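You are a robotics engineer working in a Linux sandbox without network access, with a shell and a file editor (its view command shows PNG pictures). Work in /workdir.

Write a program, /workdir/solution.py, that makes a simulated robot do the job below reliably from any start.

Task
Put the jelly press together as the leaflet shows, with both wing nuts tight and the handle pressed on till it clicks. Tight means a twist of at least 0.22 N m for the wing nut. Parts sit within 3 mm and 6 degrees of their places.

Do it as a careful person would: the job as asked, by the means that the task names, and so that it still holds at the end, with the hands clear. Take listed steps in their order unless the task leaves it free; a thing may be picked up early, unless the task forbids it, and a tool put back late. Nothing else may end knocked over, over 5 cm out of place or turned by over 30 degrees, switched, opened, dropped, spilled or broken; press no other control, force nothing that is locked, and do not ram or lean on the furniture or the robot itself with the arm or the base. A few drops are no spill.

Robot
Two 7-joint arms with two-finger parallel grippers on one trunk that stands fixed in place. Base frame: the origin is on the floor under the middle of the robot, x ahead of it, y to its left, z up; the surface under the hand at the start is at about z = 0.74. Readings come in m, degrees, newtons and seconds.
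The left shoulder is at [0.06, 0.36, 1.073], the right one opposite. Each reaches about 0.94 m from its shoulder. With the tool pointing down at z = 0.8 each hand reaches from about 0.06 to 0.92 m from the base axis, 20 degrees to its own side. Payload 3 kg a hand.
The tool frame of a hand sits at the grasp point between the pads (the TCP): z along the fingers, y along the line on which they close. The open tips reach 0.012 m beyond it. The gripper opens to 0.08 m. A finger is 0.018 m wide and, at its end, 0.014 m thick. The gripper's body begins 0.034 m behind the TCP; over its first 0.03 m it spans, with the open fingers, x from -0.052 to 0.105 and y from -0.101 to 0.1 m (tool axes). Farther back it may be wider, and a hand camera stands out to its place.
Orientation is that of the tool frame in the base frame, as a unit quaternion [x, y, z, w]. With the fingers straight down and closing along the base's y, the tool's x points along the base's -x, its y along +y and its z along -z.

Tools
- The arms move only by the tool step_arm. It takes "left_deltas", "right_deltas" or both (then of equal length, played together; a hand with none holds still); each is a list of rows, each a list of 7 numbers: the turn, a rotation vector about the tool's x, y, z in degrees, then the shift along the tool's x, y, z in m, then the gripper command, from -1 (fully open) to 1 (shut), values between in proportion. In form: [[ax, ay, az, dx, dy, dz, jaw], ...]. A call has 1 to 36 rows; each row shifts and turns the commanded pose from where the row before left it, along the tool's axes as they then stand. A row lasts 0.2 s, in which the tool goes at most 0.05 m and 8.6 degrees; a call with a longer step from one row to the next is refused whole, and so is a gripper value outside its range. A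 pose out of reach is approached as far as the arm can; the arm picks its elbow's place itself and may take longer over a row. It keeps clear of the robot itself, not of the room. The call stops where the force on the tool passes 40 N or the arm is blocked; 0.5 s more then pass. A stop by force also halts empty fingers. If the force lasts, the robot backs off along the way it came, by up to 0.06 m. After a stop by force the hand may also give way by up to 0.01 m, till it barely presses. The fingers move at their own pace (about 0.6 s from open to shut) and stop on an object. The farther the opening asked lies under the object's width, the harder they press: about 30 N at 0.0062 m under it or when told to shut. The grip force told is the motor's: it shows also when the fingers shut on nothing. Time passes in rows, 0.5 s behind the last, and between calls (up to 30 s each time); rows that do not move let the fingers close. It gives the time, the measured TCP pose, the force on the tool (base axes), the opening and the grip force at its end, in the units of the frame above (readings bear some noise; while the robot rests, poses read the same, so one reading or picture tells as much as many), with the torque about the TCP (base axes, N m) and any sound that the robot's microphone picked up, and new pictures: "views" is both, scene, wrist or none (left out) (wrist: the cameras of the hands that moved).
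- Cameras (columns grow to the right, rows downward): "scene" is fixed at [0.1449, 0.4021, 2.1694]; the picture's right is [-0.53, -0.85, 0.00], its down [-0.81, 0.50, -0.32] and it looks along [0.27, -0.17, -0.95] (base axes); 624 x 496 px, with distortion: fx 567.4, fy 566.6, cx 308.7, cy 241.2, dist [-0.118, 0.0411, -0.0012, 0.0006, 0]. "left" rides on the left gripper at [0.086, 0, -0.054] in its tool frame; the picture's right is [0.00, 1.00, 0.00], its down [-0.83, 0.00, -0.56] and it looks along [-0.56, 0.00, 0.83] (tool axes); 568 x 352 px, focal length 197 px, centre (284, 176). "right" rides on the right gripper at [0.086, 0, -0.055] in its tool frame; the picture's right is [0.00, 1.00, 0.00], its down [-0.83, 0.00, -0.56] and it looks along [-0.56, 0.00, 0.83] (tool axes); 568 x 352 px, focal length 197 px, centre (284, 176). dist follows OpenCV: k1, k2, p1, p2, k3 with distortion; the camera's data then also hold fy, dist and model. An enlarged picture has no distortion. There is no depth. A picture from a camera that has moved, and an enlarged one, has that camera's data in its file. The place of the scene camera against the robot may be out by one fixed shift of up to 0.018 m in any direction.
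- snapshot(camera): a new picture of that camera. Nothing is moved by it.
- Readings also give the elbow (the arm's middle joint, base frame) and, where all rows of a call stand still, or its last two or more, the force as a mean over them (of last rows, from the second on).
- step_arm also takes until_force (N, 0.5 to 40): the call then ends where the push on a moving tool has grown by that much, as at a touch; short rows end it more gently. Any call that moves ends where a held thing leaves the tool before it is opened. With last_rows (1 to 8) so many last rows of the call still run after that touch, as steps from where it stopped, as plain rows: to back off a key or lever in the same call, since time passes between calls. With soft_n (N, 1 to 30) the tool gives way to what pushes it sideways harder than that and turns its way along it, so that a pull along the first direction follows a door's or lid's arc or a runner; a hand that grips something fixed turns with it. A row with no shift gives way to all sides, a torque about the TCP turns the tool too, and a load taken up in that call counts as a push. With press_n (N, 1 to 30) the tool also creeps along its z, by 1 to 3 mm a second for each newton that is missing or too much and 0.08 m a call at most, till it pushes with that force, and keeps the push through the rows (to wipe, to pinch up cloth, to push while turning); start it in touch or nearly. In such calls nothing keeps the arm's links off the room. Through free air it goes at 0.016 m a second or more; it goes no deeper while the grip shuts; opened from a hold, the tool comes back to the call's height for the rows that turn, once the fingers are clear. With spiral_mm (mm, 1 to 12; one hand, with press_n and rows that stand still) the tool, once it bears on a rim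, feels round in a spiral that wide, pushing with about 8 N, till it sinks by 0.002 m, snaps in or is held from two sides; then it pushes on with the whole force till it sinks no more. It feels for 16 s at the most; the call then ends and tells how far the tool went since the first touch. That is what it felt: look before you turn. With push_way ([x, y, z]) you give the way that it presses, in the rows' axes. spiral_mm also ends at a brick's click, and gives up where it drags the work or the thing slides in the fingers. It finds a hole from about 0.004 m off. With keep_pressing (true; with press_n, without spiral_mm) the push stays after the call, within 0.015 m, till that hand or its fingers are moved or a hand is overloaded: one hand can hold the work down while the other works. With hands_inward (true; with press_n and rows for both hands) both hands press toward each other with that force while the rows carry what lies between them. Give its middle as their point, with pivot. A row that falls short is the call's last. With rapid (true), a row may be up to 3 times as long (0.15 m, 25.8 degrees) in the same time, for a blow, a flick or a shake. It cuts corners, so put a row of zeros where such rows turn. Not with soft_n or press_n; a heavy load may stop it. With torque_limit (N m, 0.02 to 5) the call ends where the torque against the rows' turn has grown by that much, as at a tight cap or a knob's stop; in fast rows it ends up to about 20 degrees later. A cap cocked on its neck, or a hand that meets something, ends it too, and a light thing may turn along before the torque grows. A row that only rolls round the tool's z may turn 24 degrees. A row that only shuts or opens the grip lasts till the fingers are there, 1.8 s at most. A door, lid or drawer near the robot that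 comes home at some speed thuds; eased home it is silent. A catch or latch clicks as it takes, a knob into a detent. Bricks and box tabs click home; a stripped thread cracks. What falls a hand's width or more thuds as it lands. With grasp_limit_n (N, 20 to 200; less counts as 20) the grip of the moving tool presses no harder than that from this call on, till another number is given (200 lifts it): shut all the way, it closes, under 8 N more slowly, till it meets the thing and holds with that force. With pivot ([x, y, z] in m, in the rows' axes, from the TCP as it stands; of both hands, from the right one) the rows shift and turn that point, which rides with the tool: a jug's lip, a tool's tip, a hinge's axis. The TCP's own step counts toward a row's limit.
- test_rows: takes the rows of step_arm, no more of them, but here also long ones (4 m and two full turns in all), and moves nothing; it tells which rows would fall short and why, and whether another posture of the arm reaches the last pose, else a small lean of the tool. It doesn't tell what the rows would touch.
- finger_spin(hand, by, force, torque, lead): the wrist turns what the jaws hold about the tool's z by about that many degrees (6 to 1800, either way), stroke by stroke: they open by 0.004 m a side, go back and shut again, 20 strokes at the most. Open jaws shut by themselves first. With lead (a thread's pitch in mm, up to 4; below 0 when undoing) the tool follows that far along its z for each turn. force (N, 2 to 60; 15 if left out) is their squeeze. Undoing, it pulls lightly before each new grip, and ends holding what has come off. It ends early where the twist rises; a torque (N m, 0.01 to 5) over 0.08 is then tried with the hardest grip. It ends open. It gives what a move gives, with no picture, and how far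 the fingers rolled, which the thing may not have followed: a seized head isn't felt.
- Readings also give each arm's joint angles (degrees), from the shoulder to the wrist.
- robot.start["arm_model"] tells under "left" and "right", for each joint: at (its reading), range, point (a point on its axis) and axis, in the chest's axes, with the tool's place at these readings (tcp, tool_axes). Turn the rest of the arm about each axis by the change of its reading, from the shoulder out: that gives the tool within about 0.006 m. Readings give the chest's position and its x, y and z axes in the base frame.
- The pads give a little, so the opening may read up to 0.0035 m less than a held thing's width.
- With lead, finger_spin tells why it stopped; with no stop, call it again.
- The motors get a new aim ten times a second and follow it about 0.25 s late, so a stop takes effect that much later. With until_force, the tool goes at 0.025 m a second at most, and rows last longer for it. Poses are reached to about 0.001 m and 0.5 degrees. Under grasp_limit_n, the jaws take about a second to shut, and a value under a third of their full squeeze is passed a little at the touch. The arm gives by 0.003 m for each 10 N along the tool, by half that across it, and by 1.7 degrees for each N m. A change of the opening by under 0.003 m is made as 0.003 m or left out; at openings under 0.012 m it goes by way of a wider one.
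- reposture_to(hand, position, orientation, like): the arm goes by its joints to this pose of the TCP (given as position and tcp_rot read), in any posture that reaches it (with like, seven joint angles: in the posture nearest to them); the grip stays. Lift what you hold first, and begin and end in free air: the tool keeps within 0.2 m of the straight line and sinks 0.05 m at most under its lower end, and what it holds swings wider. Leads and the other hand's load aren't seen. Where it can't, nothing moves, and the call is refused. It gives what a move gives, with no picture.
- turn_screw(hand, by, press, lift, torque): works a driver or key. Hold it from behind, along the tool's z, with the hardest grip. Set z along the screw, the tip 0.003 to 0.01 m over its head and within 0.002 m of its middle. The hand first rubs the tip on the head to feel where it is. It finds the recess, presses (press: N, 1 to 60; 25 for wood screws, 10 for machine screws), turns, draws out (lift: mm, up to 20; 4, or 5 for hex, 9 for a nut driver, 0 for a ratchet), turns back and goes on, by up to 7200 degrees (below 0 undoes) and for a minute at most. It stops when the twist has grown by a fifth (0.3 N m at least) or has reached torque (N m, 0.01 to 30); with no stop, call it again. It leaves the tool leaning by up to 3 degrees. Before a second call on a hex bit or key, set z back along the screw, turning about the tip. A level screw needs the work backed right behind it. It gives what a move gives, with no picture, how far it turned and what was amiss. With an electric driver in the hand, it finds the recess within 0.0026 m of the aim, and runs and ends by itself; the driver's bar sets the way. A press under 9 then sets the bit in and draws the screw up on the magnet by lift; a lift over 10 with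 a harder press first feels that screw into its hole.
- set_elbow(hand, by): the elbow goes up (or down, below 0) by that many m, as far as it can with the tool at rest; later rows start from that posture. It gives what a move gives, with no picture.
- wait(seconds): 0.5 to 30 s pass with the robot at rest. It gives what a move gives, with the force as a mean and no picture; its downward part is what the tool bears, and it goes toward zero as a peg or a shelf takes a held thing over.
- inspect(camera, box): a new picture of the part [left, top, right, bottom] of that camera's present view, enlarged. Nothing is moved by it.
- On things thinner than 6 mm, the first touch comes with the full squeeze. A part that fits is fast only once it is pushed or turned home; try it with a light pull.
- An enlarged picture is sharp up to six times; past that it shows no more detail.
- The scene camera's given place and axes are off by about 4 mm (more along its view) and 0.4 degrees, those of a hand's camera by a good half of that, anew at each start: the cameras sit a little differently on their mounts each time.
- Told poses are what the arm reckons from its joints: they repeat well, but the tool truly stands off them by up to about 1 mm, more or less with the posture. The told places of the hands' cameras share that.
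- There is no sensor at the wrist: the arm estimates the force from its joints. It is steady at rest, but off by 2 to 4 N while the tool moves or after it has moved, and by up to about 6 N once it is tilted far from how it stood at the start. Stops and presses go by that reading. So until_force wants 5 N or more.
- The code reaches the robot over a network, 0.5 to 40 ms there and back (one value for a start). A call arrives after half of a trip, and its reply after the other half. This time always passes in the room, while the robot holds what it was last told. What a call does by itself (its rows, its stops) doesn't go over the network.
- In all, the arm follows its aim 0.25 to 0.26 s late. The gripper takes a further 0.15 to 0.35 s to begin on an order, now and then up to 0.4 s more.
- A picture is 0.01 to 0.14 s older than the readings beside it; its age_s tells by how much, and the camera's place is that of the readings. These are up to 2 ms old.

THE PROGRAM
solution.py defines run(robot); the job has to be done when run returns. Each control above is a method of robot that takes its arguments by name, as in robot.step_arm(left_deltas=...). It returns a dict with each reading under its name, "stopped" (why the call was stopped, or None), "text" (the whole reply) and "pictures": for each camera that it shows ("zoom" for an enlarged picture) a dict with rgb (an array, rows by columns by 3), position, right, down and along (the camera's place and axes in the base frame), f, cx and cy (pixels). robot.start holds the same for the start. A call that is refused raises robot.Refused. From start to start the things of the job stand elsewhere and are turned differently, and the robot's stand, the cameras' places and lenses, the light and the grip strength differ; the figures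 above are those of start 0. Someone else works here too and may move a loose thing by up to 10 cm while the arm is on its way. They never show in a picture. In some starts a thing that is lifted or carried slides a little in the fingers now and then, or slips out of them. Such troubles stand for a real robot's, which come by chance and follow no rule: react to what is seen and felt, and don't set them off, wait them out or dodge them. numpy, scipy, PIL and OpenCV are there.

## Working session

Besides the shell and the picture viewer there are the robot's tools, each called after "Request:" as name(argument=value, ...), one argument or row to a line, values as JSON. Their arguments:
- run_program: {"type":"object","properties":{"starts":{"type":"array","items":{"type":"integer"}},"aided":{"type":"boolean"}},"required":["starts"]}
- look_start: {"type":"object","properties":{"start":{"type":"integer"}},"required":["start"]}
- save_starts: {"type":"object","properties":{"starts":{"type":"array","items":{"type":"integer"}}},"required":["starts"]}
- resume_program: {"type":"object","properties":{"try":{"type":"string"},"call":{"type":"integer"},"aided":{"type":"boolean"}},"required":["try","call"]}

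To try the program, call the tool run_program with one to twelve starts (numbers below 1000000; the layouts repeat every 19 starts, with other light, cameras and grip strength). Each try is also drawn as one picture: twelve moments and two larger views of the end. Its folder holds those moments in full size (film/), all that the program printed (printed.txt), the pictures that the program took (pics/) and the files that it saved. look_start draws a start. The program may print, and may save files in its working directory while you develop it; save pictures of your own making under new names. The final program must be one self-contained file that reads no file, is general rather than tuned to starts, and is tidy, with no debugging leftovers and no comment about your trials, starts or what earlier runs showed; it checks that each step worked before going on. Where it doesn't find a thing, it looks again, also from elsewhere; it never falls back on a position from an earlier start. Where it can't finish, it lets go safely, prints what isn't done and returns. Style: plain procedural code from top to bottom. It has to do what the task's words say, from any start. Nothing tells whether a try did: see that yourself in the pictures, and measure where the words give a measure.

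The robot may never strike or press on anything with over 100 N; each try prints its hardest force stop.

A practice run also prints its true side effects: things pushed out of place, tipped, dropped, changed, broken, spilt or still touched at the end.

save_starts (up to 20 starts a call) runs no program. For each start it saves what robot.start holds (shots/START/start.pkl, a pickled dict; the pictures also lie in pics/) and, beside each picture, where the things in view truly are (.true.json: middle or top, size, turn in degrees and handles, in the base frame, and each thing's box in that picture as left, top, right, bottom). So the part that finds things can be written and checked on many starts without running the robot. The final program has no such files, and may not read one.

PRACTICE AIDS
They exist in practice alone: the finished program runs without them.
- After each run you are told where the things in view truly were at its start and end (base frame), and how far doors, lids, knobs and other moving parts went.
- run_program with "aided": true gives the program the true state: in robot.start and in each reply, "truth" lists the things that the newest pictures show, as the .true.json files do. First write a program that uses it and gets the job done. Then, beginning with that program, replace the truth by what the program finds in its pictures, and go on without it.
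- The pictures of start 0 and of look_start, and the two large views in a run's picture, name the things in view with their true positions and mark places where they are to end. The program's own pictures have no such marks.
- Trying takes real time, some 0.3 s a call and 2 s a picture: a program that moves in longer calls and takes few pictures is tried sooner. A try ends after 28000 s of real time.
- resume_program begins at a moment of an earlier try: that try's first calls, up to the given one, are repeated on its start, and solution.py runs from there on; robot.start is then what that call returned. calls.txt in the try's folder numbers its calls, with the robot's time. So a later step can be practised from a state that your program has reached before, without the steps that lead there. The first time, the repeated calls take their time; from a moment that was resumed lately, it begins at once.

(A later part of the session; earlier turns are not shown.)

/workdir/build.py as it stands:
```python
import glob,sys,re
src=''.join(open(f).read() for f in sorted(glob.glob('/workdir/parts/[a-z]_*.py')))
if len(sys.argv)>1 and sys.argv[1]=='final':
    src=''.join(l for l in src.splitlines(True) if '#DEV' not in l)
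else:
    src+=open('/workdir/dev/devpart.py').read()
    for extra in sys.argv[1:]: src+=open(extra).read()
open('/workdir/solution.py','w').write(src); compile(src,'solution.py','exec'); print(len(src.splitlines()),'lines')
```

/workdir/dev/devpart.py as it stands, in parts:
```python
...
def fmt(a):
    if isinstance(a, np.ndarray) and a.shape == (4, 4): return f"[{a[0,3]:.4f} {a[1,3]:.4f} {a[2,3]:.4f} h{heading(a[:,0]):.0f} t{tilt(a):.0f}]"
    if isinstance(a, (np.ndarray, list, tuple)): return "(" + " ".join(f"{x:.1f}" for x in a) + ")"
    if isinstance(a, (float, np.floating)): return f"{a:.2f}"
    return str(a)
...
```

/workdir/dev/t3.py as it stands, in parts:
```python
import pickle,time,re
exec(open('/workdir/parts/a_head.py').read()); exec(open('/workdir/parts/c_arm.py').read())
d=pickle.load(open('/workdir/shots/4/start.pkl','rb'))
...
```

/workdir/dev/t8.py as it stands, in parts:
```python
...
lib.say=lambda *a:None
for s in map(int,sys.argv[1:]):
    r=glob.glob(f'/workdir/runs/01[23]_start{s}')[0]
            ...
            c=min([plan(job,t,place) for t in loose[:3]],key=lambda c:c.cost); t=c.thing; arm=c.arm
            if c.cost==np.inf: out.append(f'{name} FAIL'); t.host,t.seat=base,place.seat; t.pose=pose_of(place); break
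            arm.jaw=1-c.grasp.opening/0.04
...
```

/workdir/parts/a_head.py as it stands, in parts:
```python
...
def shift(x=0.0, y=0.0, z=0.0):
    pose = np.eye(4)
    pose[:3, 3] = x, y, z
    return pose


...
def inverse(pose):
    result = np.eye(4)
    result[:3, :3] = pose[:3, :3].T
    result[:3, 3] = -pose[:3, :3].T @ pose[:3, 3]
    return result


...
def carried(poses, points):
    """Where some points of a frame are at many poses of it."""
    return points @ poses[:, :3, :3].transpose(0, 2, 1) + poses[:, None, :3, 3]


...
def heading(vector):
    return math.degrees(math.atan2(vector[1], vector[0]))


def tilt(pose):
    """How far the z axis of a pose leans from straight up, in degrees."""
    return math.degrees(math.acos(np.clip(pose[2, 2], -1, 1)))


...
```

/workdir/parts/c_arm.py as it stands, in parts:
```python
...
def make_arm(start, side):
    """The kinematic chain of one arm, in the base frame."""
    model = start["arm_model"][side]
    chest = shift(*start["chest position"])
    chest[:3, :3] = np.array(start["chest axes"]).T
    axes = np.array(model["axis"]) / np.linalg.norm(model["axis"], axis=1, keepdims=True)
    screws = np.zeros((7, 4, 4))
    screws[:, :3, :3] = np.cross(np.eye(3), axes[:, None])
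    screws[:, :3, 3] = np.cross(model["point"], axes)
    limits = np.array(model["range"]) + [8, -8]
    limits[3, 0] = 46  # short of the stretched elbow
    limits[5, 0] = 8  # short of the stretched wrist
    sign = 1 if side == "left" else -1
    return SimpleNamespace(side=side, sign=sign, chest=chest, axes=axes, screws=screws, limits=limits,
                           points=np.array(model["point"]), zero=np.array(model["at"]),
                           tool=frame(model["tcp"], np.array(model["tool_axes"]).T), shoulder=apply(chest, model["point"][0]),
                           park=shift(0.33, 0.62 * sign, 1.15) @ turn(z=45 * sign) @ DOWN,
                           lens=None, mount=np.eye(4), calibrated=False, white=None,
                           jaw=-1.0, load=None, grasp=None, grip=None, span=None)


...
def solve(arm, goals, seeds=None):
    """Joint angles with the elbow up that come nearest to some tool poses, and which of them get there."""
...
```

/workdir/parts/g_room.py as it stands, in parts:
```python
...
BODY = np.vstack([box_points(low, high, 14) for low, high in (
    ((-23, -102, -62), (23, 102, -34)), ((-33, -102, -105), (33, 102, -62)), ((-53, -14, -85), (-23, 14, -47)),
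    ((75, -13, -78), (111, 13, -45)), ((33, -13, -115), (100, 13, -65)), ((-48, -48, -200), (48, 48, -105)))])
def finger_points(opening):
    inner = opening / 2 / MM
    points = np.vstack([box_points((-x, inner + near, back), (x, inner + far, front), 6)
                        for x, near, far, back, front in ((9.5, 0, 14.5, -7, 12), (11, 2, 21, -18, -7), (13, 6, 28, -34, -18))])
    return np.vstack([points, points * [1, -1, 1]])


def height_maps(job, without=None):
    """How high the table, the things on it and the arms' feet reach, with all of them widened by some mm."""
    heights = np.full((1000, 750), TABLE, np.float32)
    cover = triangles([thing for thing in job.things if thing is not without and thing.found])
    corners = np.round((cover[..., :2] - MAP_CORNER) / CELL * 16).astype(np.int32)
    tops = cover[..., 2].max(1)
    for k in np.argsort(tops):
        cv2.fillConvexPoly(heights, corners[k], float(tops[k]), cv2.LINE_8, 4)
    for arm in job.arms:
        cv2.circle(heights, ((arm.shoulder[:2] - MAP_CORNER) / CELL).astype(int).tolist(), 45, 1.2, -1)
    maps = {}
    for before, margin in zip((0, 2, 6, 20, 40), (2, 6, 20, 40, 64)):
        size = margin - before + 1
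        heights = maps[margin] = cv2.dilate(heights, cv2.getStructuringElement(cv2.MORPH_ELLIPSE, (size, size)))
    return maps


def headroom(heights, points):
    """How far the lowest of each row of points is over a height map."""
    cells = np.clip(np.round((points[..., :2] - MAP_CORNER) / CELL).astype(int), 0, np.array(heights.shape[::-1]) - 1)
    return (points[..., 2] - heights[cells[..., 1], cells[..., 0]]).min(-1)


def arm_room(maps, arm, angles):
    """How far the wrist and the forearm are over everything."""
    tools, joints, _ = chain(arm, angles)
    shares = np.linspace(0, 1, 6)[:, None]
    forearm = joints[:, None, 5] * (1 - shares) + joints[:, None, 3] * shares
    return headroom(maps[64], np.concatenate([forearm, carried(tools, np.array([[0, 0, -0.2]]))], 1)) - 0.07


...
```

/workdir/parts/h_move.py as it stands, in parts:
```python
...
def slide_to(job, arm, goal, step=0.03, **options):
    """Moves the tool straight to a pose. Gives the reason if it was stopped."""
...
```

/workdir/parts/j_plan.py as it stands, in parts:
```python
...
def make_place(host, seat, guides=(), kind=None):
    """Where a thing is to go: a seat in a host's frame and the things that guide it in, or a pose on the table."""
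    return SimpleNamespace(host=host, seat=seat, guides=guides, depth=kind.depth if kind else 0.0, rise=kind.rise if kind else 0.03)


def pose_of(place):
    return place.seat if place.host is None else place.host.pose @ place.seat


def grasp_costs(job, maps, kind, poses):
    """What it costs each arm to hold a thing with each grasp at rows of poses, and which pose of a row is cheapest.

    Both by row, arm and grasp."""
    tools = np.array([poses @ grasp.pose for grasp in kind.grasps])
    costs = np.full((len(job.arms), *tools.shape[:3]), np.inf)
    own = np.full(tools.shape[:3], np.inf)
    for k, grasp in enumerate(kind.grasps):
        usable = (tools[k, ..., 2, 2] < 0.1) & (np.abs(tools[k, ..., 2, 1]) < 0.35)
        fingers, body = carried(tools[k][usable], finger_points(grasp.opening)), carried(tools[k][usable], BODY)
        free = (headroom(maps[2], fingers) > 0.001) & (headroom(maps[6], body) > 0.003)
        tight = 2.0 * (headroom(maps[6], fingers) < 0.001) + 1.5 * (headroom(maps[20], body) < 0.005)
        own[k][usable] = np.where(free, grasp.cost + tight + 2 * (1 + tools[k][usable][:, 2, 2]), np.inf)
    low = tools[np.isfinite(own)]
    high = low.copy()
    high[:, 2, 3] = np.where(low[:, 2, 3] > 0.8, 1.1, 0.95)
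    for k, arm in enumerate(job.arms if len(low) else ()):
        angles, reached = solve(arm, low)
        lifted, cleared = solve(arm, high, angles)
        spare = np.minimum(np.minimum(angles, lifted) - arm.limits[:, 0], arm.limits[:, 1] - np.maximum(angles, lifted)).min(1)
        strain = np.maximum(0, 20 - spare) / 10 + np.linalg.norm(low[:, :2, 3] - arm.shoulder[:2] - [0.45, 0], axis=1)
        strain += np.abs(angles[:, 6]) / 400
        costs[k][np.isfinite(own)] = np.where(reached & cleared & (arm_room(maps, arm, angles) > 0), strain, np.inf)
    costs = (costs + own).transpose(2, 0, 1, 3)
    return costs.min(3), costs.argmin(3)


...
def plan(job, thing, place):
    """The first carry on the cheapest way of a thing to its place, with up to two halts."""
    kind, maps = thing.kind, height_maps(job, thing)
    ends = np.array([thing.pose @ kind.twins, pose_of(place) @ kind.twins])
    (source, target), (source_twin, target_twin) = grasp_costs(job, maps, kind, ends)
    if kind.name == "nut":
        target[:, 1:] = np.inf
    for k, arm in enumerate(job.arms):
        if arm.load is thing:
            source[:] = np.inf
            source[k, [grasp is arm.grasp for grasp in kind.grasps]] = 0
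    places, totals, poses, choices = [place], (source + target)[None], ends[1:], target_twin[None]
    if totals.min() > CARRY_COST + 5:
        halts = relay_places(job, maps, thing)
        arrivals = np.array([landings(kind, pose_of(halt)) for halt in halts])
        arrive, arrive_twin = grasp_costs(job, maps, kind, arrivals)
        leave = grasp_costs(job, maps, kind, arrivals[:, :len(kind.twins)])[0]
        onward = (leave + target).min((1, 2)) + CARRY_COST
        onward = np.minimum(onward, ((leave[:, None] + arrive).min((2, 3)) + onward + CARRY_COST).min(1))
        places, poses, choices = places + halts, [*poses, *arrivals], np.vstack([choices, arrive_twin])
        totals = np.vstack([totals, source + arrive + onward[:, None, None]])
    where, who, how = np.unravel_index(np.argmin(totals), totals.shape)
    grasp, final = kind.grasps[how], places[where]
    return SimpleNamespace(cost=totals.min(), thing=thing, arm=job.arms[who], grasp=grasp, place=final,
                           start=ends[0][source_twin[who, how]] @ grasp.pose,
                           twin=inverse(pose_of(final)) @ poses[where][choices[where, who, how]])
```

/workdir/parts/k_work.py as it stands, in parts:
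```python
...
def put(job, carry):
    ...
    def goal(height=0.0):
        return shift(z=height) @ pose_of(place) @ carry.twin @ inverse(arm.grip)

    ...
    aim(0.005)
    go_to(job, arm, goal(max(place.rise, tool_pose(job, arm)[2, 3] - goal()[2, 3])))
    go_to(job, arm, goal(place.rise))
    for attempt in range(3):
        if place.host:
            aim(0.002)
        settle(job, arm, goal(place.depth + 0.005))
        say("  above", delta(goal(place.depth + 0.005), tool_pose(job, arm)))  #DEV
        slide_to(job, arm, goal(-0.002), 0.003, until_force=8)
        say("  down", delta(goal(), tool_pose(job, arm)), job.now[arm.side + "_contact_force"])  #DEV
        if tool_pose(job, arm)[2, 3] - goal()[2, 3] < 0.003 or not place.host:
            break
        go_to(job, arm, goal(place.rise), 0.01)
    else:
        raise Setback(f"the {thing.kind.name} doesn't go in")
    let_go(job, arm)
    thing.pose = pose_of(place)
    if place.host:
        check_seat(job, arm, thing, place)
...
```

```bash
cd /workdir && python - <<'E'
p='parts/j_plan.py'; s=open(p).read()
s=s.replace('''    return SimpleNamespace(host=host, seat=seat, guides=guides, depth=kind.depth if kind else 0.0, rise=kind.rise if kind else 0.03)
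''','''    drop = 0.012 if kind and kind.name == "hoop" else 0.0  # the inner finger has to stay over the staves
    return SimpleNamespace(host=host, seat=seat, guides=guides, drop=drop, depth=kind.depth if kind else 0.0,
                           rise=kind.rise if kind else 0.03)
''')
s=s.replace("pose_of(place) @ kind.twins])","shift(z=place.drop) @ pose_of(place) @ kind.twins])")
s=s.replace("twin=inverse(pose_of(final)) @","twin=inverse(shift(z=final.drop) @ pose_of(final)) @")
open(p,'w').write(s)
p='parts/k_work.py'; s=open(p).read()
s=s.replace('''        slide_to(job, arm, goal(-0.002), 0.003, until_force=8)''','''        slide_to(job, arm, goal(place.drop or -0.002), 0.003, until_force=8)''').replace("goal()[2, 3] < 0.003 or","goal(place.drop)[2, 3] < 0.003 or")
open(p,'w').write(s)
p='dev/t8.py'; s=open(p).read()
s=s.replace("out.append(f'{name} FAIL');","out.append(f'{name} FAIL'); why(job,t,place);")
s=s.replace("for s in map(","""def why(job,t,place):
    maps=height_maps(job,t); k=t.kind
    for nm,P in(('src',t.pose),('dst',shift(z=place.drop)@pose_of(place))):
        print(k.name,nm,lib.fmt(P))
        for g in (k.grasps if k.name!='nut' or nm=='src' else k.grasps[:1]):
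          for tw in k.twins[:8]:
            T=(P@tw@g.pose)[None]
            if T[0,2,2]>0.1 or abs(T[0,2,1])>.35: continue
            f=headroom(maps[2],carried(T,finger_points(g.opening)))[0]; b=headroom(maps[6],carried(T,BODY))[0]
            H=T.copy(); H[0,2,3]=1.1 if T[0,2,3]>.8 else .95
            ik=[]
            for arm in job.arms: q,ok=solve(arm,T); ik.append(f"{arm.side[0]}{int(ok[0])}{int(solve(arm,H,q)[1][0])}{int(arm_room(maps,arm,q)[0]>0)}")
            if f>0.001 and b>-0.02: print(f'   w{g.width*1e3:.0f} lean {180-tilt(T[0]):.0f} cam{heading(T[0,:,0]):.0f} z{T[0,2,0]:.1f} f{f*1e3:.0f} b{b*1e3:.0f}',*ik)
for s in map(""")
open(p,'w').write(s)
E
cd dev; python t8.py 0 4
```

```text
stave src [0.4814 -0.2417 0.7583 h2 t0]
   w8 lean 90 cam112 z-1.0 f64 b-16 l000 r111
   w8 lean 75 cam-88 z-1.0 f67 b3 l000 r111
   w8 lean 60 cam-88 z-0.9 f68 b26 l000 r111
   w8 lean 45 cam-88 z-0.7 f68 b31 l000 r111
   w8 lean 30 cam92 z-0.5 f68 b-18 l111 r001
   w8 lean 30 cam-88 z-0.5 f68 b28 l001 r111
   w8 lean 15 cam92 z-0.3 f68 b13 l111 r001
   w8 lean 15 cam-88 z-0.3 f68 b28 l001 r111
   w8 lean 0 cam92 z0.0 f68 b30 l111 r111
   w8 lean 0 cam-88 z-0.0 f68 b30 l001 r111
   w8 lean 15 cam92 z0.3 f68 b28 l101 r111
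   w8 lean 15 cam-88 z0.3 f68 b28 l001 r111
   w8 lean 30 cam92 z0.5 f68 b28 l001 r111
   w8 lean 30 cam-88 z0.5 f68 b28 l101 r111
   w8 lean 45 cam92 z0.7 f68 b31 l000 r111
   w8 lean 45 cam-88 z0.7 f68 b31 l001 r111
   w8 lean 60 cam92 z0.9 f68 b35 l000 r111
   w8 lean 60 cam-88 z0.9 f68 b9 l000 r111
   w8 lean 75 cam92 z1.0 f67 b59 l000 r111
   w8 lean 90 cam-68 z1.0 f64 b42 l000 r111
   w29 lean 90 cam112 z-1.0 f64 b-16 l001 r001
   w29 lean 75 cam-178 z-1.0 f67 b3 l001 r001
   w29 lean 60 cam-178 z-0.9 f68 b26 l011 r001
   w29 lean 60 cam2 z-0.9 f68 b0 l000 r111
   w29 lean 45 cam-178 z-0.7 f68 b54 l011 r011
   w29 lean 45 cam2 z-0.7 f68 b17 l000 r111
   w29 lean 30 cam-178 z-0.5 f68 b85 l111 r011
   w29 lean 30 cam2 z-0.5 f68 b36 l001 r111
   w29 lean 15 cam-178 z-0.3 f68 b112 l111 r011
   w29 lean 15 cam2 z-0.3 f68 b49 l101 r111
   w29 lean 0 cam-178 z0.0 f68 b43 l111 r111
   w29 lean 0 cam2 z-0.0 f68 b61 l111 r111
   w29 lean 15 cam-178 z0.3 f68 b30 l101 r111
   w29 lean 15 cam2 z0.3 f68 b61 l111 r011
   w29 lean 30 cam-178 z0.5 f68 b13 l001 r111
   w29 lean 30 cam2 z0.5 f68 b81 l111 r011
   w29 lean 45 cam-178 z0.7 f68 b-5 l000 r111
   w29 lean 45 cam2 z0.7 f68 b97 l111 r111
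   w29 lean 60 cam2 z0.9 f68 b78 l111 r001
   w29 lean 75 cam2 z1.0 f67 b59 l111 r011
   w29 lean 90 cam-68 z1.0 f64 b42 l111 r101
stave dst [0.7988 0.1280 0.8203 h-44 t0]
   w8 lean 45 cam46 z-0.7 f60 b-15 l000 r000
   w8 lean 30 cam46 z-0.5 f60 b2 l000 r000
   w8 lean 15 cam46 z-0.3 f60 b25 l001 r000
   w8 lean 15 cam-134 z-0.3 f47 b-15 l111 r000
   w8 lean 0 cam46 z0.0 f60 b30 l101 r000
   w8 lean 0 cam-134 z-0.0 f60 b-19 l101 r000
   w8 lean 15 cam-134 z0.3 f60 b1 l001 r000
   w8 lean 30 cam-134 z0.5 f60 b2 l000 r000
   w8 lean 45 cam-134 z0.7 f60 b-15 l000 r001
stave src [0.5413 -0.2395 0.7583 h2 t0]
   w8 lean 90 cam112 z-1.0 f64 b-16 l000 r111
   w8 lean 75 cam-88 z-1.0 f67 b3 l000 r111
   w8 lean 60 cam-88 z-0.9 f68 b26 l000 r111
   w8 lean 45 cam-88 z-0.7 f68 b54 l000 r111
   w8 lean 30 cam92 z-0.5 f68 b-18 l111 r001
   w8 lean 30 cam-88 z-0.5 f68 b71 l000 r111
   w8 lean 15 cam92 z-0.3 f68 b13 l111 r001
   w8 lean 15 cam-88 z-0.3 f68 b79 l001 r111
   w8 lean 0 cam92 z0.0 f68 b41 l101 r111
   w8 lean 0 cam-88 z-0.0 f68 b84 l001 r111
   w8 lean 15 cam92 z0.3 f68 b79 l001 r111
   w8 lean 15 cam-88 z0.3 f68 b88 l001 r111
   w8 lean 30 cam92 z0.5 f68 b71 l000 r111
   w8 lean 30 cam-88 z0.5 f68 b89 l001 r111
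   w8 lean 45 cam92 z0.7 f68 b61 l000 r111
   w8 lean 45 cam-88 z0.7 f68 b39 l001 r111
   w8 lean 60 cam92 z0.9 f68 b49 l000 r111
   w8 lean 60 cam-88 z0.9 f68 b9 l111 r111
   w8 lean 75 cam92 z1.0 f67 b37 l001 r111
   w8 lean 90 cam-68 z1.0 f64 b25 l001 r111
   w29 lean 75 cam-178 z-1.0 f67 b-16 l001 r001
   w29 lean 60 cam-178 z-0.9 f68 b26 l011 r001
   w29 lean 45 cam-178 z-0.7 f68 b54 l111 r001
   w29 lean 45 cam2 z-0.7 f68 b7 l000 r111
   w29 lean 30 cam-178 z-0.5 f68 b84 l111 r011
   w29 lean 30 cam2 z-0.5 f68 b43 l001 r111
   w29 lean 15 cam-178 z-0.3 f68 b106 l111 r011
   w29 lean 15 cam2 z-0.3 f68 b71 l001 r111
   w29 lean 0 cam-178 z0.0 f68 b114 l101 r111
   w29 lean 0 cam2 z-0.0 f68 b95 l101 r111
   w29 lean 15 cam-178 z0.3 f68 b96 l001 r111
   w29 lean 15 cam2 z0.3 f68 b109 l111 r011
   w29 lean 30 cam-178 z0.5 f68 b68 l001 r111
   w29 lean 30 cam2 z0.5 f68 b97 l111 r011
   w29 lean 45 cam-178 z0.7 f68 b49 l000 r111
   w29 lean 45 cam2 z0.7 f68 b79 l111 r101
   w29 lean 60 cam-178 z0.9 f68 b30 l000 r111
   w29 lean 60 cam2 z0.9 f68 b59 l111 r001
   w29 lean 75 cam-178 z1.0 f67 b15 l000 r111
   w29 lean 75 cam2 z1.0 f67 b41 l111 r011
   w29 lean 90 cam-68 z1.0 f64 b-6 l000 r010
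   w29 lean 90 cam-68 z1.0 f64 b24 l111 r001
stave dst [0.7974 0.1944 0.8203 h46 t0]
   w8 lean 45 cam-44 z-0.7 f60 b-15 l000 r000
   w8 lean 30 cam-44 z-0.5 f60 b2 l000 r000
   w8 lean 15 cam136 z-0.3 f32 b-11 l111 r000
   w8 lean 15 cam-44 z-0.3 f60 b25 l001 r000
   w8 lean 0 cam136 z-0.0 f60 b1 l111 r000
   w8 lean 0 cam-44 z0.0 f60 b30 l001 r000
   w8 lean 15 cam136 z0.3 f60 b1 l001 r000
   w8 lean 30 cam136 z0.5 f60 b2 l000 r000
   w8 lean 45 cam136 z0.7 f60 b-15 l000 r000
nut src [0.8591 0.5723 0.7491 h-2 t90]
   w42 lean 40 cam88 z-0.6 f2 b-20 l000 r000
   w42 lean 25 cam88 z-0.4 f2 b11 l000 r000
   w42 lean 0 cam88 z-0.0 f2 b48 l001 r000
   w42 lean 25 cam88 z0.4 f2 b37 l001 r000
   w42 lean 40 cam88 z0.6 f2 b-2 l000 r000
   w16 lean 30 cam-2 z-0.5 f2 b1 l000 r000
   w16 lean 15 cam-2 z-0.3 f2 b31 l000 r001
   w16 lean 0 cam-2 z-0.0 f3 b49 l001 r000
   w16 lean 15 cam-2 z0.3 f2 b43 l111 r000
   w16 lean 30 cam-2 z0.5 f2 b32 l101 r000
   w16 lean 45 cam-2 z0.7 f2 b13 l001 r000
   w42 lean 25 cam-92 z-0.4 f2 b7 l001 r000
   w42 lean 0 cam-92 z0.0 f2 b48 l001 r000
   w42 lean 25 cam-92 z0.4 f2 b37 l000 r001
   w42 lean 40 cam-92 z0.6 f2 b19 l000 r001
   w42 lean 50 cam-92 z0.8 f2 b6 l000 r001
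   w16 lean 30 cam-2 z-0.5 f2 b1 l000 r000
   w16 lean 15 cam-2 z-0.3 f2 b31 l000 r001
   w16 lean 0 cam-2 z-0.0 f3 b49 l001 r000
   w16 lean 15 cam-2 z0.3 f2 b43 l111 r000
   w16 lean 30 cam-2 z0.5 f2 b32 l101 r000
   w16 lean 45 cam-2 z0.7 f2 b13 l001 r000
nut dst [0.7668 0.0656 0.9543 h-89 t0]
   w42 lean 0 cam1 z0.0 f10 b7 l101 r001
   w42 lean 0 cam-179 z-0.0 f10 b7 l101 r001
handle src [0.9193 -0.1579 0.7400 h130 t0]
   w28 lean 30 cam-50 z-0.5 f8 b6 l000 r000
   w28 lean 30 cam130 z-0.5 f8 b6 l000 r001
   w28 lean 15 cam-50 z-0.3 f8 b37 l000 r000
   w28 lean 15 cam130 z-0.3 f8 b37 l000 r000
   w28 lean 0 cam-50 z-0.0 f8 b54 l000 r000
   w28 lean 0 cam130 z0.0 f8 b54 l000 r000
   w28 lean 15 cam-50 z0.3 f8 b49 l000 r000
   w28 lean 15 cam130 z0.3 f8 b49 l000 r000
   w28 lean 30 cam-50 z0.5 f8 b37 l000 r001
   w28 lean 30 cam130 z0.5 f8 b37 l000 r000
   w28 lean 45 cam-50 z0.7 f8 b19 l000 r000
   w28 lean 45 cam130 z0.7 f8 b19 l001 r000
handle dst [0.7648 0.1605 0.9893 h-89 t0]
   w28 lean 45 cam91 z-0.7 f43 b-10 l111 r001
   w28 lean 45 cam-89 z-0.7 f43 b-10 l001 r001
   w28 lean 30 cam91 z-0.5 f43 b20 l111 r000
   w28 lean 30 cam-89 z-0.5 f43 b20 l001 r001
   w28 lean 15 cam91 z-0.3 f43 b41 l111 r001
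   w28 lean 15 cam-89 z-0.3 f43 b41 l011 r000
   w28 lean 0 cam91 z-0.0 f43 b40 l111 r000
   w28 lean 0 cam-89 z0.0 f43 b40 l111 r000
   w28 lean 15 cam91 z0.3 f43 b41 l111 r000
   w28 lean 15 cam-89 z0.3 f43 b41 l111 r001
   w28 lean 30 cam91 z0.5 f43 b44 l101 r001
   w28 lean 30 cam-89 z0.5 f43 b44 l111 r000
   w28 lean 45 cam91 z0.7 f43 b32 l001 r001
   w28 lean 45 cam-89 z0.7 f43 b32 l111 r001
START 0 21 s: cup l 1.9 w54 l0/0 3:0.87 2:0.90 | pan l 0.8 w3 l0/0 2:0.96 2:1.01 | sta l 5.2 w29 l30/30 3:0.91 3:1.13 | sta l 4.9 w29 l15/15 3:0.91 2:1.01 | stave FAIL | stave FAIL | sta l 2.5 w8 l0/0 2:0.93 2:1.01 | sta l 2.4 w8 l0/0 2:0.91 2:1.04 | sta l 6.5 w8 l30/30 2:0.97 3:1.13 | sta l 1.1 w8 l0/0 2:0.91 2:1.04 | hoo l 1.1 w3 l0/0 2:0.96 2:1.00 | ram l 1.3 w24 l0/0 2:0.99 3:1.10 | bea r 8.3 w9 l44/45 3:0.91 3:1.13 | nut r 8.3 w42 l0/0 3:0.93 2:0.88 RELAY | nut l 1.3 w42 l0/0 3:0.99 3:1.06 | nut FAIL | handle FAIL
beam src [0.8332 -0.3017 0.7571 h117 t86]
   w9 lean 4 cam-153 z-0.1 f9 b28 l000 r001
   w9 lean 11 cam-153 z0.2 f8 b49 l000 r000
   w9 lean 26 cam-154 z0.4 f7 b41 l000 r000
   w9 lean 41 cam-154 z0.7 f6 b23 l001 r001
   w9 lean 56 cam-155 z0.8 f7 b5 l001 r001
   w9 lean 71 cam-156 z0.9 f9 b-13 l001 r001
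   w9 lean 41 cam26 z-0.7 f6 b-16 l000 r000
   w9 lean 26 cam26 z-0.4 f7 b14 l000 r000
   w9 lean 11 cam27 z-0.2 f8 b45 l000 r000
   w9 lean 4 cam27 z0.1 f9 b52 l000 r001
beam dst [0.6016 0.0809 0.9378 h-88 t0]
   w9 lean 90 cam85 z-1.0 f72 b-16 l000 r000
   w9 lean 90 cam85 z-1.0 f74 b-16 l001 r001
   w9 lean 75 cam2 z-1.0 f75 b79 l000 r001
   w9 lean 75 cam-178 z-1.0 f75 b79 l001 r001
   w9 lean 60 cam2 z-0.9 f74 b97 l001 r001
   w9 lean 60 cam-178 z-0.9 f74 b97 l001 r011
   w9 lean 45 cam2 z-0.7 f74 b82 l101 r000
   w9 lean 45 cam-178 z-0.7 f74 b82 l111 r111
   w9 lean 30 cam2 z-0.5 f74 b77 l111 r001
   w9 lean 30 cam-178 z-0.5 f74 b77 l111 r111
   w9 lean 15 cam2 z-0.3 f74 b73 l111 r111
   w9 lean 15 cam-178 z-0.3 f74 b73 l111 r111
   w9 lean 0 cam2 z0.0 f74 b72 l111 r111
   w9 lean 0 cam-178 z-0.0 f74 b72 l111 r111
   w9 lean 15 cam2 z0.3 f74 b73 l111 r111
   w9 lean 15 cam-178 z0.3 f74 b73 l111 r111
   w9 lean 30 cam2 z0.5 f74 b77 l111 r111
   w9 lean 30 cam-178 z0.5 f74 b77 l111 r001
   w9 lean 45 cam2 z0.7 f74 b82 l111 r111
   w9 lean 45 cam-178 z0.7 f74 b82 l101 r000
   w9 lean 60 cam2 z0.9 f74 b91 l111 r111
   w9 lean 60 cam-178 z0.9 f74 b95 l001 r001
   w9 lean 75 cam2 z1.0 f75 b63 l111 r111
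   w9 lean 75 cam-178 z1.0 f75 b63 l000 r001
   w9 lean 90 cam-95 z1.0 f74 b42 l111 r111
   w9 lean 90 cam-95 z1.0 f72 b42 l000 r000
START 4 17 s: cup l 2.3 w54 l0/0 3:0.87 2:0.93 | pan l 0.9 w3 l0/0 2:0.99 2:1.01 | sta r 3.7 w29 l15/15 3:0.91 3:1.10 | sta l 4.4 w29 l15/15 2:0.91 2:1.10 | sta l 2.7 w8 l0/0 2:1.05 2:1.10 | sta r 4.0 w8 l0/0 3:0.99 3:1.07 | sta l 2.5 w8 l0/0 2:0.99 2:1.04 | sta l 2.4 w8 l0/0 2:0.96 2:1.04 | sta r 1.8 w8 l15/15 3:1.02 3:1.04 | sta r 1.9 w8 l0/0 3:1.02 3:1.01 | hoo l 1.0 w3 l0/0 3:0.99 3:1.00 | ram l 0.8 w24 l0/0 3:0.90 3:1.10 | beam FAIL | nut l 29.2 w42 l25/40 3:0.90 3:0.91 RELAY | nut l 2.0 w42 l0/0 3:0.90 2:1.03 | nut r 52.8 w42 l0/0 3:0.87 2:0.87 RELAY | nut r 27.8 w42 l25/40 2:0.90 2:0.91 RELAY | nut r 0.8 w42 l0/0 2:0.90 2:1.06 | han r 2.0 w28 l15/15 2:0.87 2:1.04
```

```bash
cd /workdir && python - <<'E'
p='parts/c_arm.py'; s=open(p).read()
s=s.replace("limits[3, 0] = 46 ","limits[6] += [-5, 5]\n    limits[3, 0] = 40 ")
open(p,'w').write(s)
p='parts/g_room.py'; s=open(p).read()
s=s.replace("zip((0, 2, 6, 20, 40), (2, 6, 20, 40, 64))","zip((0, 2, 4, 6, 20, 40), (2, 4, 6, 20, 40, 64))")
open(p,'w').write(s)
p='parts/j_plan.py'; s=open(p).read()
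s=s.replace("(headroom(maps[6], body) > 0.003)","(headroom(maps[4], body) > 0.003)")
s=s.replace("high[:, 2, 3] = np.where(low[:, 2, 3] > 0.8, 1.1, 0.95)","high[:, 2, 3] = np.where(low[:, 2, 3] > 0.81, np.maximum(low[:, 2, 3] + kind.rise + 0.025, 1.02), 0.92)")
open(p,'w').write(s)
p='dev/t8.py'; s=open(p).read()
s=s.replace("headroom(maps[6],carried(T,BODY))","headroom(maps[4],carried(T,BODY))").replace("1.1 if T[0,2,3]>.8 else .95","max(1.02,T[0,2,3]+k.rise+.025) if T[0,2,3]>.81 else .92").replace("why(job,t,place);","(why(job,t,place) if os.environ.get('WHY') else 0);")
open(p,'w').write(s)
E
python build.py; cd dev; (python t8.py 0 2 6 9 > /tmp/a.txt &  python t8.py 12 16 17 > /tmp/b.txt; wait); cat /tmp/a.txt /tmp/b.txt
```

```text
1313 lines
START 0 22 s: cup l 1.9 w54 l0/0 3:0.87 2:0.90 | pan l 0.8 w3 l0/0 2:0.96 2:1.01 | sta l 4.7 w29 l30/30 2:0.91 2:1.10 | sta l 4.2 w29 l15/15 2:0.91 2:1.13 | sta l 3.6 w8 l0/0 2:0.96 3:1.01 | sta l 2.5 w8 l0/0 3:0.91 3:1.10 | sta l 2.5 w8 l0/0 3:0.93 2:1.01 | sta l 2.4 w8 l0/0 2:0.91 2:1.04 | sta l 2.1 w8 l15/15 2:0.99 3:1.10 | sta l 1.7 w8 l0/0 2:0.91 2:1.04 | hoo l 1.0 w3 l0/0 2:1.02 2:1.00 | ram l 0.9 w24 l0/0 2:0.99 3:1.10 | bea r 7.4 w9 l44/45 3:0.91 3:1.13 | nut r 8.3 w42 l0/0 3:0.90 2:0.88 RELAY | nut l 1.3 w42 l0/0 3:0.96 3:1.06 | nut l 61.8 w16 l15/15 2:0.90 3:0.88 RELAY | nut l 28.7 w42 l25/40 2:0.90 3:0.91 RELAY | nut l 2.2 w42 l0/0 3:0.90 3:1.06 | handle FAIL
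START 2 21 s: cup r 1.3 w54 l0/0 3:0.99 2:1.02 | pan l 0.9 w3 l0/0 3:0.87 2:1.01 | sta r 4.6 w29 l30/30 2:0.91 3:1.01 | sta l 3.9 w29 l15/15 2:0.91 2:0.95 | sta l 2.3 w8 l0/0 2:0.91 2:1.04 | sta l 2.3 w8 l0/0 2:0.93 2:1.04 | sta l 2.3 w8 l0/0 3:0.91 2:1.01 | sta l 2.3 w8 l0/0 2:0.91 2:1.04 | sta l 0.8 w8 l0/0 2:0.91 3:1.04 | sta l 0.9 w8 l0/0 2:0.91 2:1.04 | hoo l 0.6 w3 l0/0 2:0.87 2:1.03 | ram l 2.1 w24 l15/15 2:0.90 3:1.01 | bea r 2.2 w9 l14/15 2:0.89 2:1.09 | nut l 30.0 w42 l25/40 3:0.87 2:0.91 RELAY | nut l 0.9 w42 l0/0 3:0.90 3:1.03 | nut l 52.9 w42 l0/0 2:0.99 2:0.99 RELAY | nut r 27.9 w42 l25/40 3:0.87 2:0.91 RELAY | nut l 0.9 w42 l0/0 2:0.87 2:1.03 | han r 2.2 w28 l15/15 2:0.87 2:1.04
START 6 26 s: cup r 1.2 w54 l0/0 3:0.90 2:0.90 | pan l 0.8 w3 l0/0 3:0.87 2:1.01 | sta r 3.9 w29 l15/15 2:0.91 3:1.10 | sta l 4.3 w29 l15/15 2:0.99 2:1.07 | sta l 2.6 w8 l0/0 2:0.99 2:1.13 | sta l 3.1 w8 l15/15 2:0.99 2:1.07 | sta l 2.5 w8 l0/0 2:1.05 2:1.01 | sta l 2.4 w8 l0/0 2:0.96 2:1.04 | sta l 1.2 w8 l0/0 2:0.91 2:1.13 | sta l 1.2 w8 l0/0 2:0.91 3:1.01 | hoo l 1.0 w3 l0/0 2:0.99 2:1.00 | ram l 0.5 w24 l0/0 3:0.99 3:1.13 | beam FAIL | nut l 53.2 w42 l0/25 2:0.93 3:0.88 RELAY | nut l 28.5 w42 l25/40 3:0.90 2:0.91 RELAY | nut l 2.0 w42 l0/0 3:0.90 2:1.03 | nut r 53.3 w42 l0/25 2:0.99 2:0.88 RELAY | nut r 27.9 w42 l25/40 3:0.90 3:0.91 RELAY | nut r 1.4 w42 l0/0 3:0.90 2:1.03 | handle FAIL
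START 9 15 s: cup l 2.1 w54 l0/0 2:0.87 2:0.93 | pan l 0.8 w3 l0/0 2:0.99 2:1.01 | sta r 3.7 w29 l15/15 3:0.91 3:1.10 | sta l 4.4 w29 l15/15 2:0.91 2:1.10 | sta l 2.8 w8 l0/0 2:0.99 2:1.13 | sta l 2.5 w8 l0/0 2:0.99 2:1.07 | sta l 2.5 w8 l0/0 2:0.99 2:1.04 | sta l 2.5 w8 l0/0 2:0.99 2:1.10 | sta l 1.9 w8 l0/0 3:0.91 2:1.07 | sta l 1.9 w8 l15/15 2:0.91 3:1.01 | hoo l 1.0 w3 l0/0 3:0.99 3:1.00 | ram l 1.0 w24 l15/15 2:0.96 2:1.07 | bea r 0.9 w9 l12/0 3:0.89 3:1.09 | nut l 28.3 w42 l25/40 2:0.90 3:1.06 RELAY | nut l 1.3 w42 l0/0 3:0.90 2:1.06 | nut l 31.4 w42 l25/40 3:0.96 3:0.91 RELAY | nut l 1.5 w42 l0/0 3:0.90 2:1.03 | handle FAIL
START 12 19 s: cup l 1.8 w54 l15/15 3:0.96 2:1.02 | pan l 1.3 w3 l0/0 2:0.87 2:1.07 | sta l 4.2 w29 l15/15 2:0.91 2:1.01 | sta l 4.5 w29 l15/15 2:0.91 2:0.98 | sta l 2.4 w8 l0/0 2:0.91 2:1.04 | sta l 2.6 w8 l0/0 2:0.91 2:1.04 | sta l 2.5 w8 l0/0 2:0.91 2:1.04 | sta l 2.5 w8 l0/0 2:0.93 2:1.10 | sta l 1.1 w8 l0/0 2:0.91 2:1.04 | sta l 1.0 w8 l0/0 2:0.91 2:1.07 | hoo l 0.8 w3 l0/0 2:0.90 2:0.97 | ram l 0.5 w24 l0/0 2:0.90 3:1.01 | bea r 1.0 w9 l9/0 3:0.89 2:1.09 | nut r 29.5 w42 l25/40 2:0.87 3:1.06 RELAY | nut l 0.9 w42 l0/0 2:0.90 2:1.03 | nut r 31.6 w42 l40/25 3:1.03 3:0.97 RELAY | nut l 0.9 w42 l0/0 2:0.93 2:1.03 | han r 0.9 w28 l0/0 2:0.87 2:1.04
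START 16 15 s: cup l 1.2 w54 l15/15 2:0.87 3:1.05 | pan l 0.8 w3 l0/0 2:0.93 2:1.04 | sta r 4.1 w29 l15/15 2:0.91 3:1.10 | sta r 4.3 w29 l30/30 2:0.91 2:1.10 | sta l 2.7 w8 l0/0 2:0.99 2:1.13 | sta l 2.5 w8 l0/0 2:0.99 2:1.10 | sta l 2.6 w8 l0/0 2:0.96 2:1.04 | sta l 2.5 w8 l0/0 2:0.93 2:1.04 | sta l 1.2 w8 l0/0 2:0.91 2:1.13 | sta l 2.6 w8 l15/15 2:0.91 3:1.04 | hoo r 1.0 w3 l0/0 2:1.08 2:1.00 | ram r 1.1 w24 l0/0 2:0.96 2:1.07 | bea r 0.8 w9 l2/0 3:0.91 3:1.09 | nut r 2.5 w42 l0/0 2:0.96 2:1.06 | nut l 29.4 w42 l25/40 2:0.90 3:1.03 RELAY | nut r 0.9 w42 l0/0 2:1.02 2:1.03 | han r 1.0 w28 l0/0 2:0.87 2:1.04
START 17 19 s: cup l 3.4 w54 l15/15 2:0.90 3:0.99 | pan l 0.8 w3 l0/0 2:0.99 2:1.01 | sta r 4.6 w29 l30/30 2:0.91 3:1.10 | sta l 4.4 w29 l15/15 2:0.99 2:1.10 | sta l 2.8 w8 l0/0 2:0.93 2:1.13 | sta l 2.5 w8 l0/0 2:0.99 2:1.07 | sta l 2.7 w8 l0/0 2:0.96 2:1.01 | sta l 2.5 w8 l0/0 2:0.91 2:1.04 | sta l 1.2 w8 l0/0 2:0.93 2:1.13 | sta l 1.7 w8 l0/0 2:0.91 3:1.01 | hoo r 1.1 w3 l15/15 2:0.99 2:1.00 | ram l 0.6 w24 l0/0 3:0.99 3:1.13 | bea r 12.4 w9 l28/60 3:0.88 3:1.06 | nut l 28.1 w42 l25/40 2:0.96 2:0.88 RELAY | nut r 1.2 w42 l0/0 3:0.99 2:1.03 | nut FAIL | han r 0.8 w28 l0/0 2:0.87 2:1.04
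```

Request:
run_program(
  starts=[2,16],
  aided=true,
)

```text
start 2: the program crashed; ended at 424 s after 251 calls; force stops 0; side effects: none; picture: runs/014_start2/film.png
truly, at the start (base frame, m): press base middle [0.604, 0.183, 0.852], turned 1.0 degrees; juice cup middle [0.422, 0.246, 0.763], turned -16.0 degrees; juice pan middle [0.542, 0.465, 0.752], turned -13.0 degrees; oak stave middle [0.37, -0.036, 0.794], turned 11.0 degrees; oak stave middle [0.382, -0.097, 0.794], turned 11.0 degrees; oak stave middle [0.394, -0.157, 0.794], turned 11.0 degrees; oak stave middle [0.405, -0.218, 0.794], turned 11.0 degrees; oak stave middle [0.429, -0.024, 0.794], turned 11.0 degrees; oak stave middle [0.441, -0.085, 0.794], turned 11.0 degrees; oak stave middle [0.452, -0.146, 0.794], turned 11.0 degrees; oak stave middle [0.464, -0.207, 0.794], turned 11.0 degrees; basket hoop middle [0.574, -0.111, 0.748], turned -98.0 degrees; press ram middle [0.384, 0.449, 0.788], turned -7.0 degrees; cross beam middle [0.73, -0.219, 0.781], turned 96.0 degrees; wing nut middle [0.712, 0.407, 0.749], turned -29.0 degrees; wing nut middle [0.344, -0.317, 0.749], turned 120.0 degrees
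truly, at the end (base frame, m): press base middle [0.604, 0.183, 0.852], turned 1.0 degrees; juice cup middle [0.605, 0.101, 0.774], turned 45.0 degrees; juice pan middle [0.597, 0.352, 0.791], turned 3.0 degrees; oak stave middle [0.37, -0.036, 0.794], turned 11.0 degrees; oak stave middle [0.382, -0.097, 0.794], turned 11.0 degrees; oak stave middle [0.394, -0.157, 0.794], turned 11.0 degrees; oak stave middle [0.405, -0.218, 0.794], turned 11.0 degrees; oak stave middle [0.429, -0.024, 0.794], turned 11.0 degrees; oak stave middle [0.441, -0.085, 0.794], turned 11.0 degrees; oak stave middle [0.452, -0.146, 0.794], turned 11.0 degrees; oak stave middle [0.464, -0.207, 0.794], turned 11.0 degrees; basket hoop middle [0.574, -0.111, 0.748], turned -98.0 degrees; press ram middle [0.384, 0.449, 0.788], turned -7.0 degrees; cross beam middle [0.73, -0.219, 0.781], turned 96.0 degrees; wing nut middle [0.712, 0.407, 0.749], turned -29.0 degrees; wing nut middle [0.344, -0.317, 0.749], turned 120.0 degrees
Trying again: the pan slipped out of the fingers.
Trying again: the pan slipped out of the fingers.
Trying again: the pan slipped out of the fingers.
Trying again: the pan slipped out of the fingers.
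Trying again: the pan slipped out of the fingers.
Trying again: the pan slipped out of the fingers.
Trying again: the pan slipped out of the fingers.
Traceback (most recent call last):
  File "solution.py", line 1269, in run
    if not fit_part(job, name, place):
           ~~~~~~~~^^^^^^^^^^^^^^^^^^
  File "solution.py", line 1249, in fit_part
    carry = min([plan(job, thing, place) for thing in loose[:3]], key=lambda carry: carry.cost)
ValueError: min() iterable argument is empty

start 16: the program ran to its end; ended at 373 s after 220 calls; force stops 0; side effects: none; picture: runs/014_start16/film.png
truly, at the start (base frame, m): press base middle [0.508, 0.035, 0.852], turned -69.0 degrees; juice cup middle [0.513, 0.35, 0.763], turned 99.0 degrees; juice pan middle [0.659, 0.289, 0.752], turned -90.0 degrees; oak stave middle [0.398, -0.185, 0.794], turned -5.0 degrees; oak stave middle [0.393, -0.247, 0.794], turned -5.0 degrees; oak stave middle [0.387, -0.309, 0.794], turned -5.0 degrees; oak stave middle [0.382, -0.371, 0.794], turned -5.0 degrees; oak stave middle [0.458, -0.191, 0.794], turned -5.0 degrees; oak stave middle [0.453, -0.253, 0.794], turned -5.0 degrees; oak stave middle [0.447, -0.314, 0.794], turned -5.0 degrees; oak stave middle [0.441, -0.376, 0.794], turned -5.0 degrees; basket hoop middle [0.596, -0.253, 0.748], turned -87.0 degrees; press ram middle [0.407, 0.265, 0.788], turned 175.0 degrees; cross beam middle [0.631, -0.464, 0.793], turned -27.0 degrees; wing nut middle [0.82, 0.452, 0.749], turned -99.0 degrees; wing nut middle [0.708, -0.097, 0.749], turned -19.0 degrees
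truly, at the end (base frame, m): press base middle [0.508, 0.035, 0.852], turned -69.0 degrees; juice cup middle [0.432, 0.006, 0.774], turned -30.0 degrees; juice pan middle [0.659, 0.289, 0.752], turned -90.0 degrees; oak stave middle [0.398, -0.185, 0.794], turned -5.0 degrees; oak stave middle [0.393, -0.247, 0.794], turned -5.0 degrees; oak stave middle [0.387, -0.309, 0.794], turned -5.0 degrees; oak stave middle [0.382, -0.371, 0.794], turned -5.0 degrees; oak stave middle [0.458, -0.191, 0.794], turned -5.0 degrees; oak stave middle [0.453, -0.253, 0.794], turned -5.0 degrees; oak stave middle [0.447, -0.314, 0.794], turned -5.0 degrees; oak stave middle [0.441, -0.376, 0.794], turned -5.0 degrees; basket hoop middle [0.596, -0.253, 0.748], turned -87.0 degrees; press ram middle [0.407, 0.265, 0.788], turned 175.0 degrees; cross beam middle [0.631, -0.464, 0.793], turned -27.0 degrees; wing nut middle [0.82, 0.452, 0.749], turned -99.0 degrees; wing nut middle [0.708, -0.097, 0.749], turned -19.0 degrees
Trying again: the pan isn't where it was.
Trying again: the pan isn't where it was.
Trying again: the pan isn't where it was.
Trying again: the pan isn't where it was.
Trying again: the pan isn't where it was.
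Trying again: the pan isn't where it was.
Trying again: the pan isn't where it was.
Trying again: the pan isn't where it was.
Not done: pan
```

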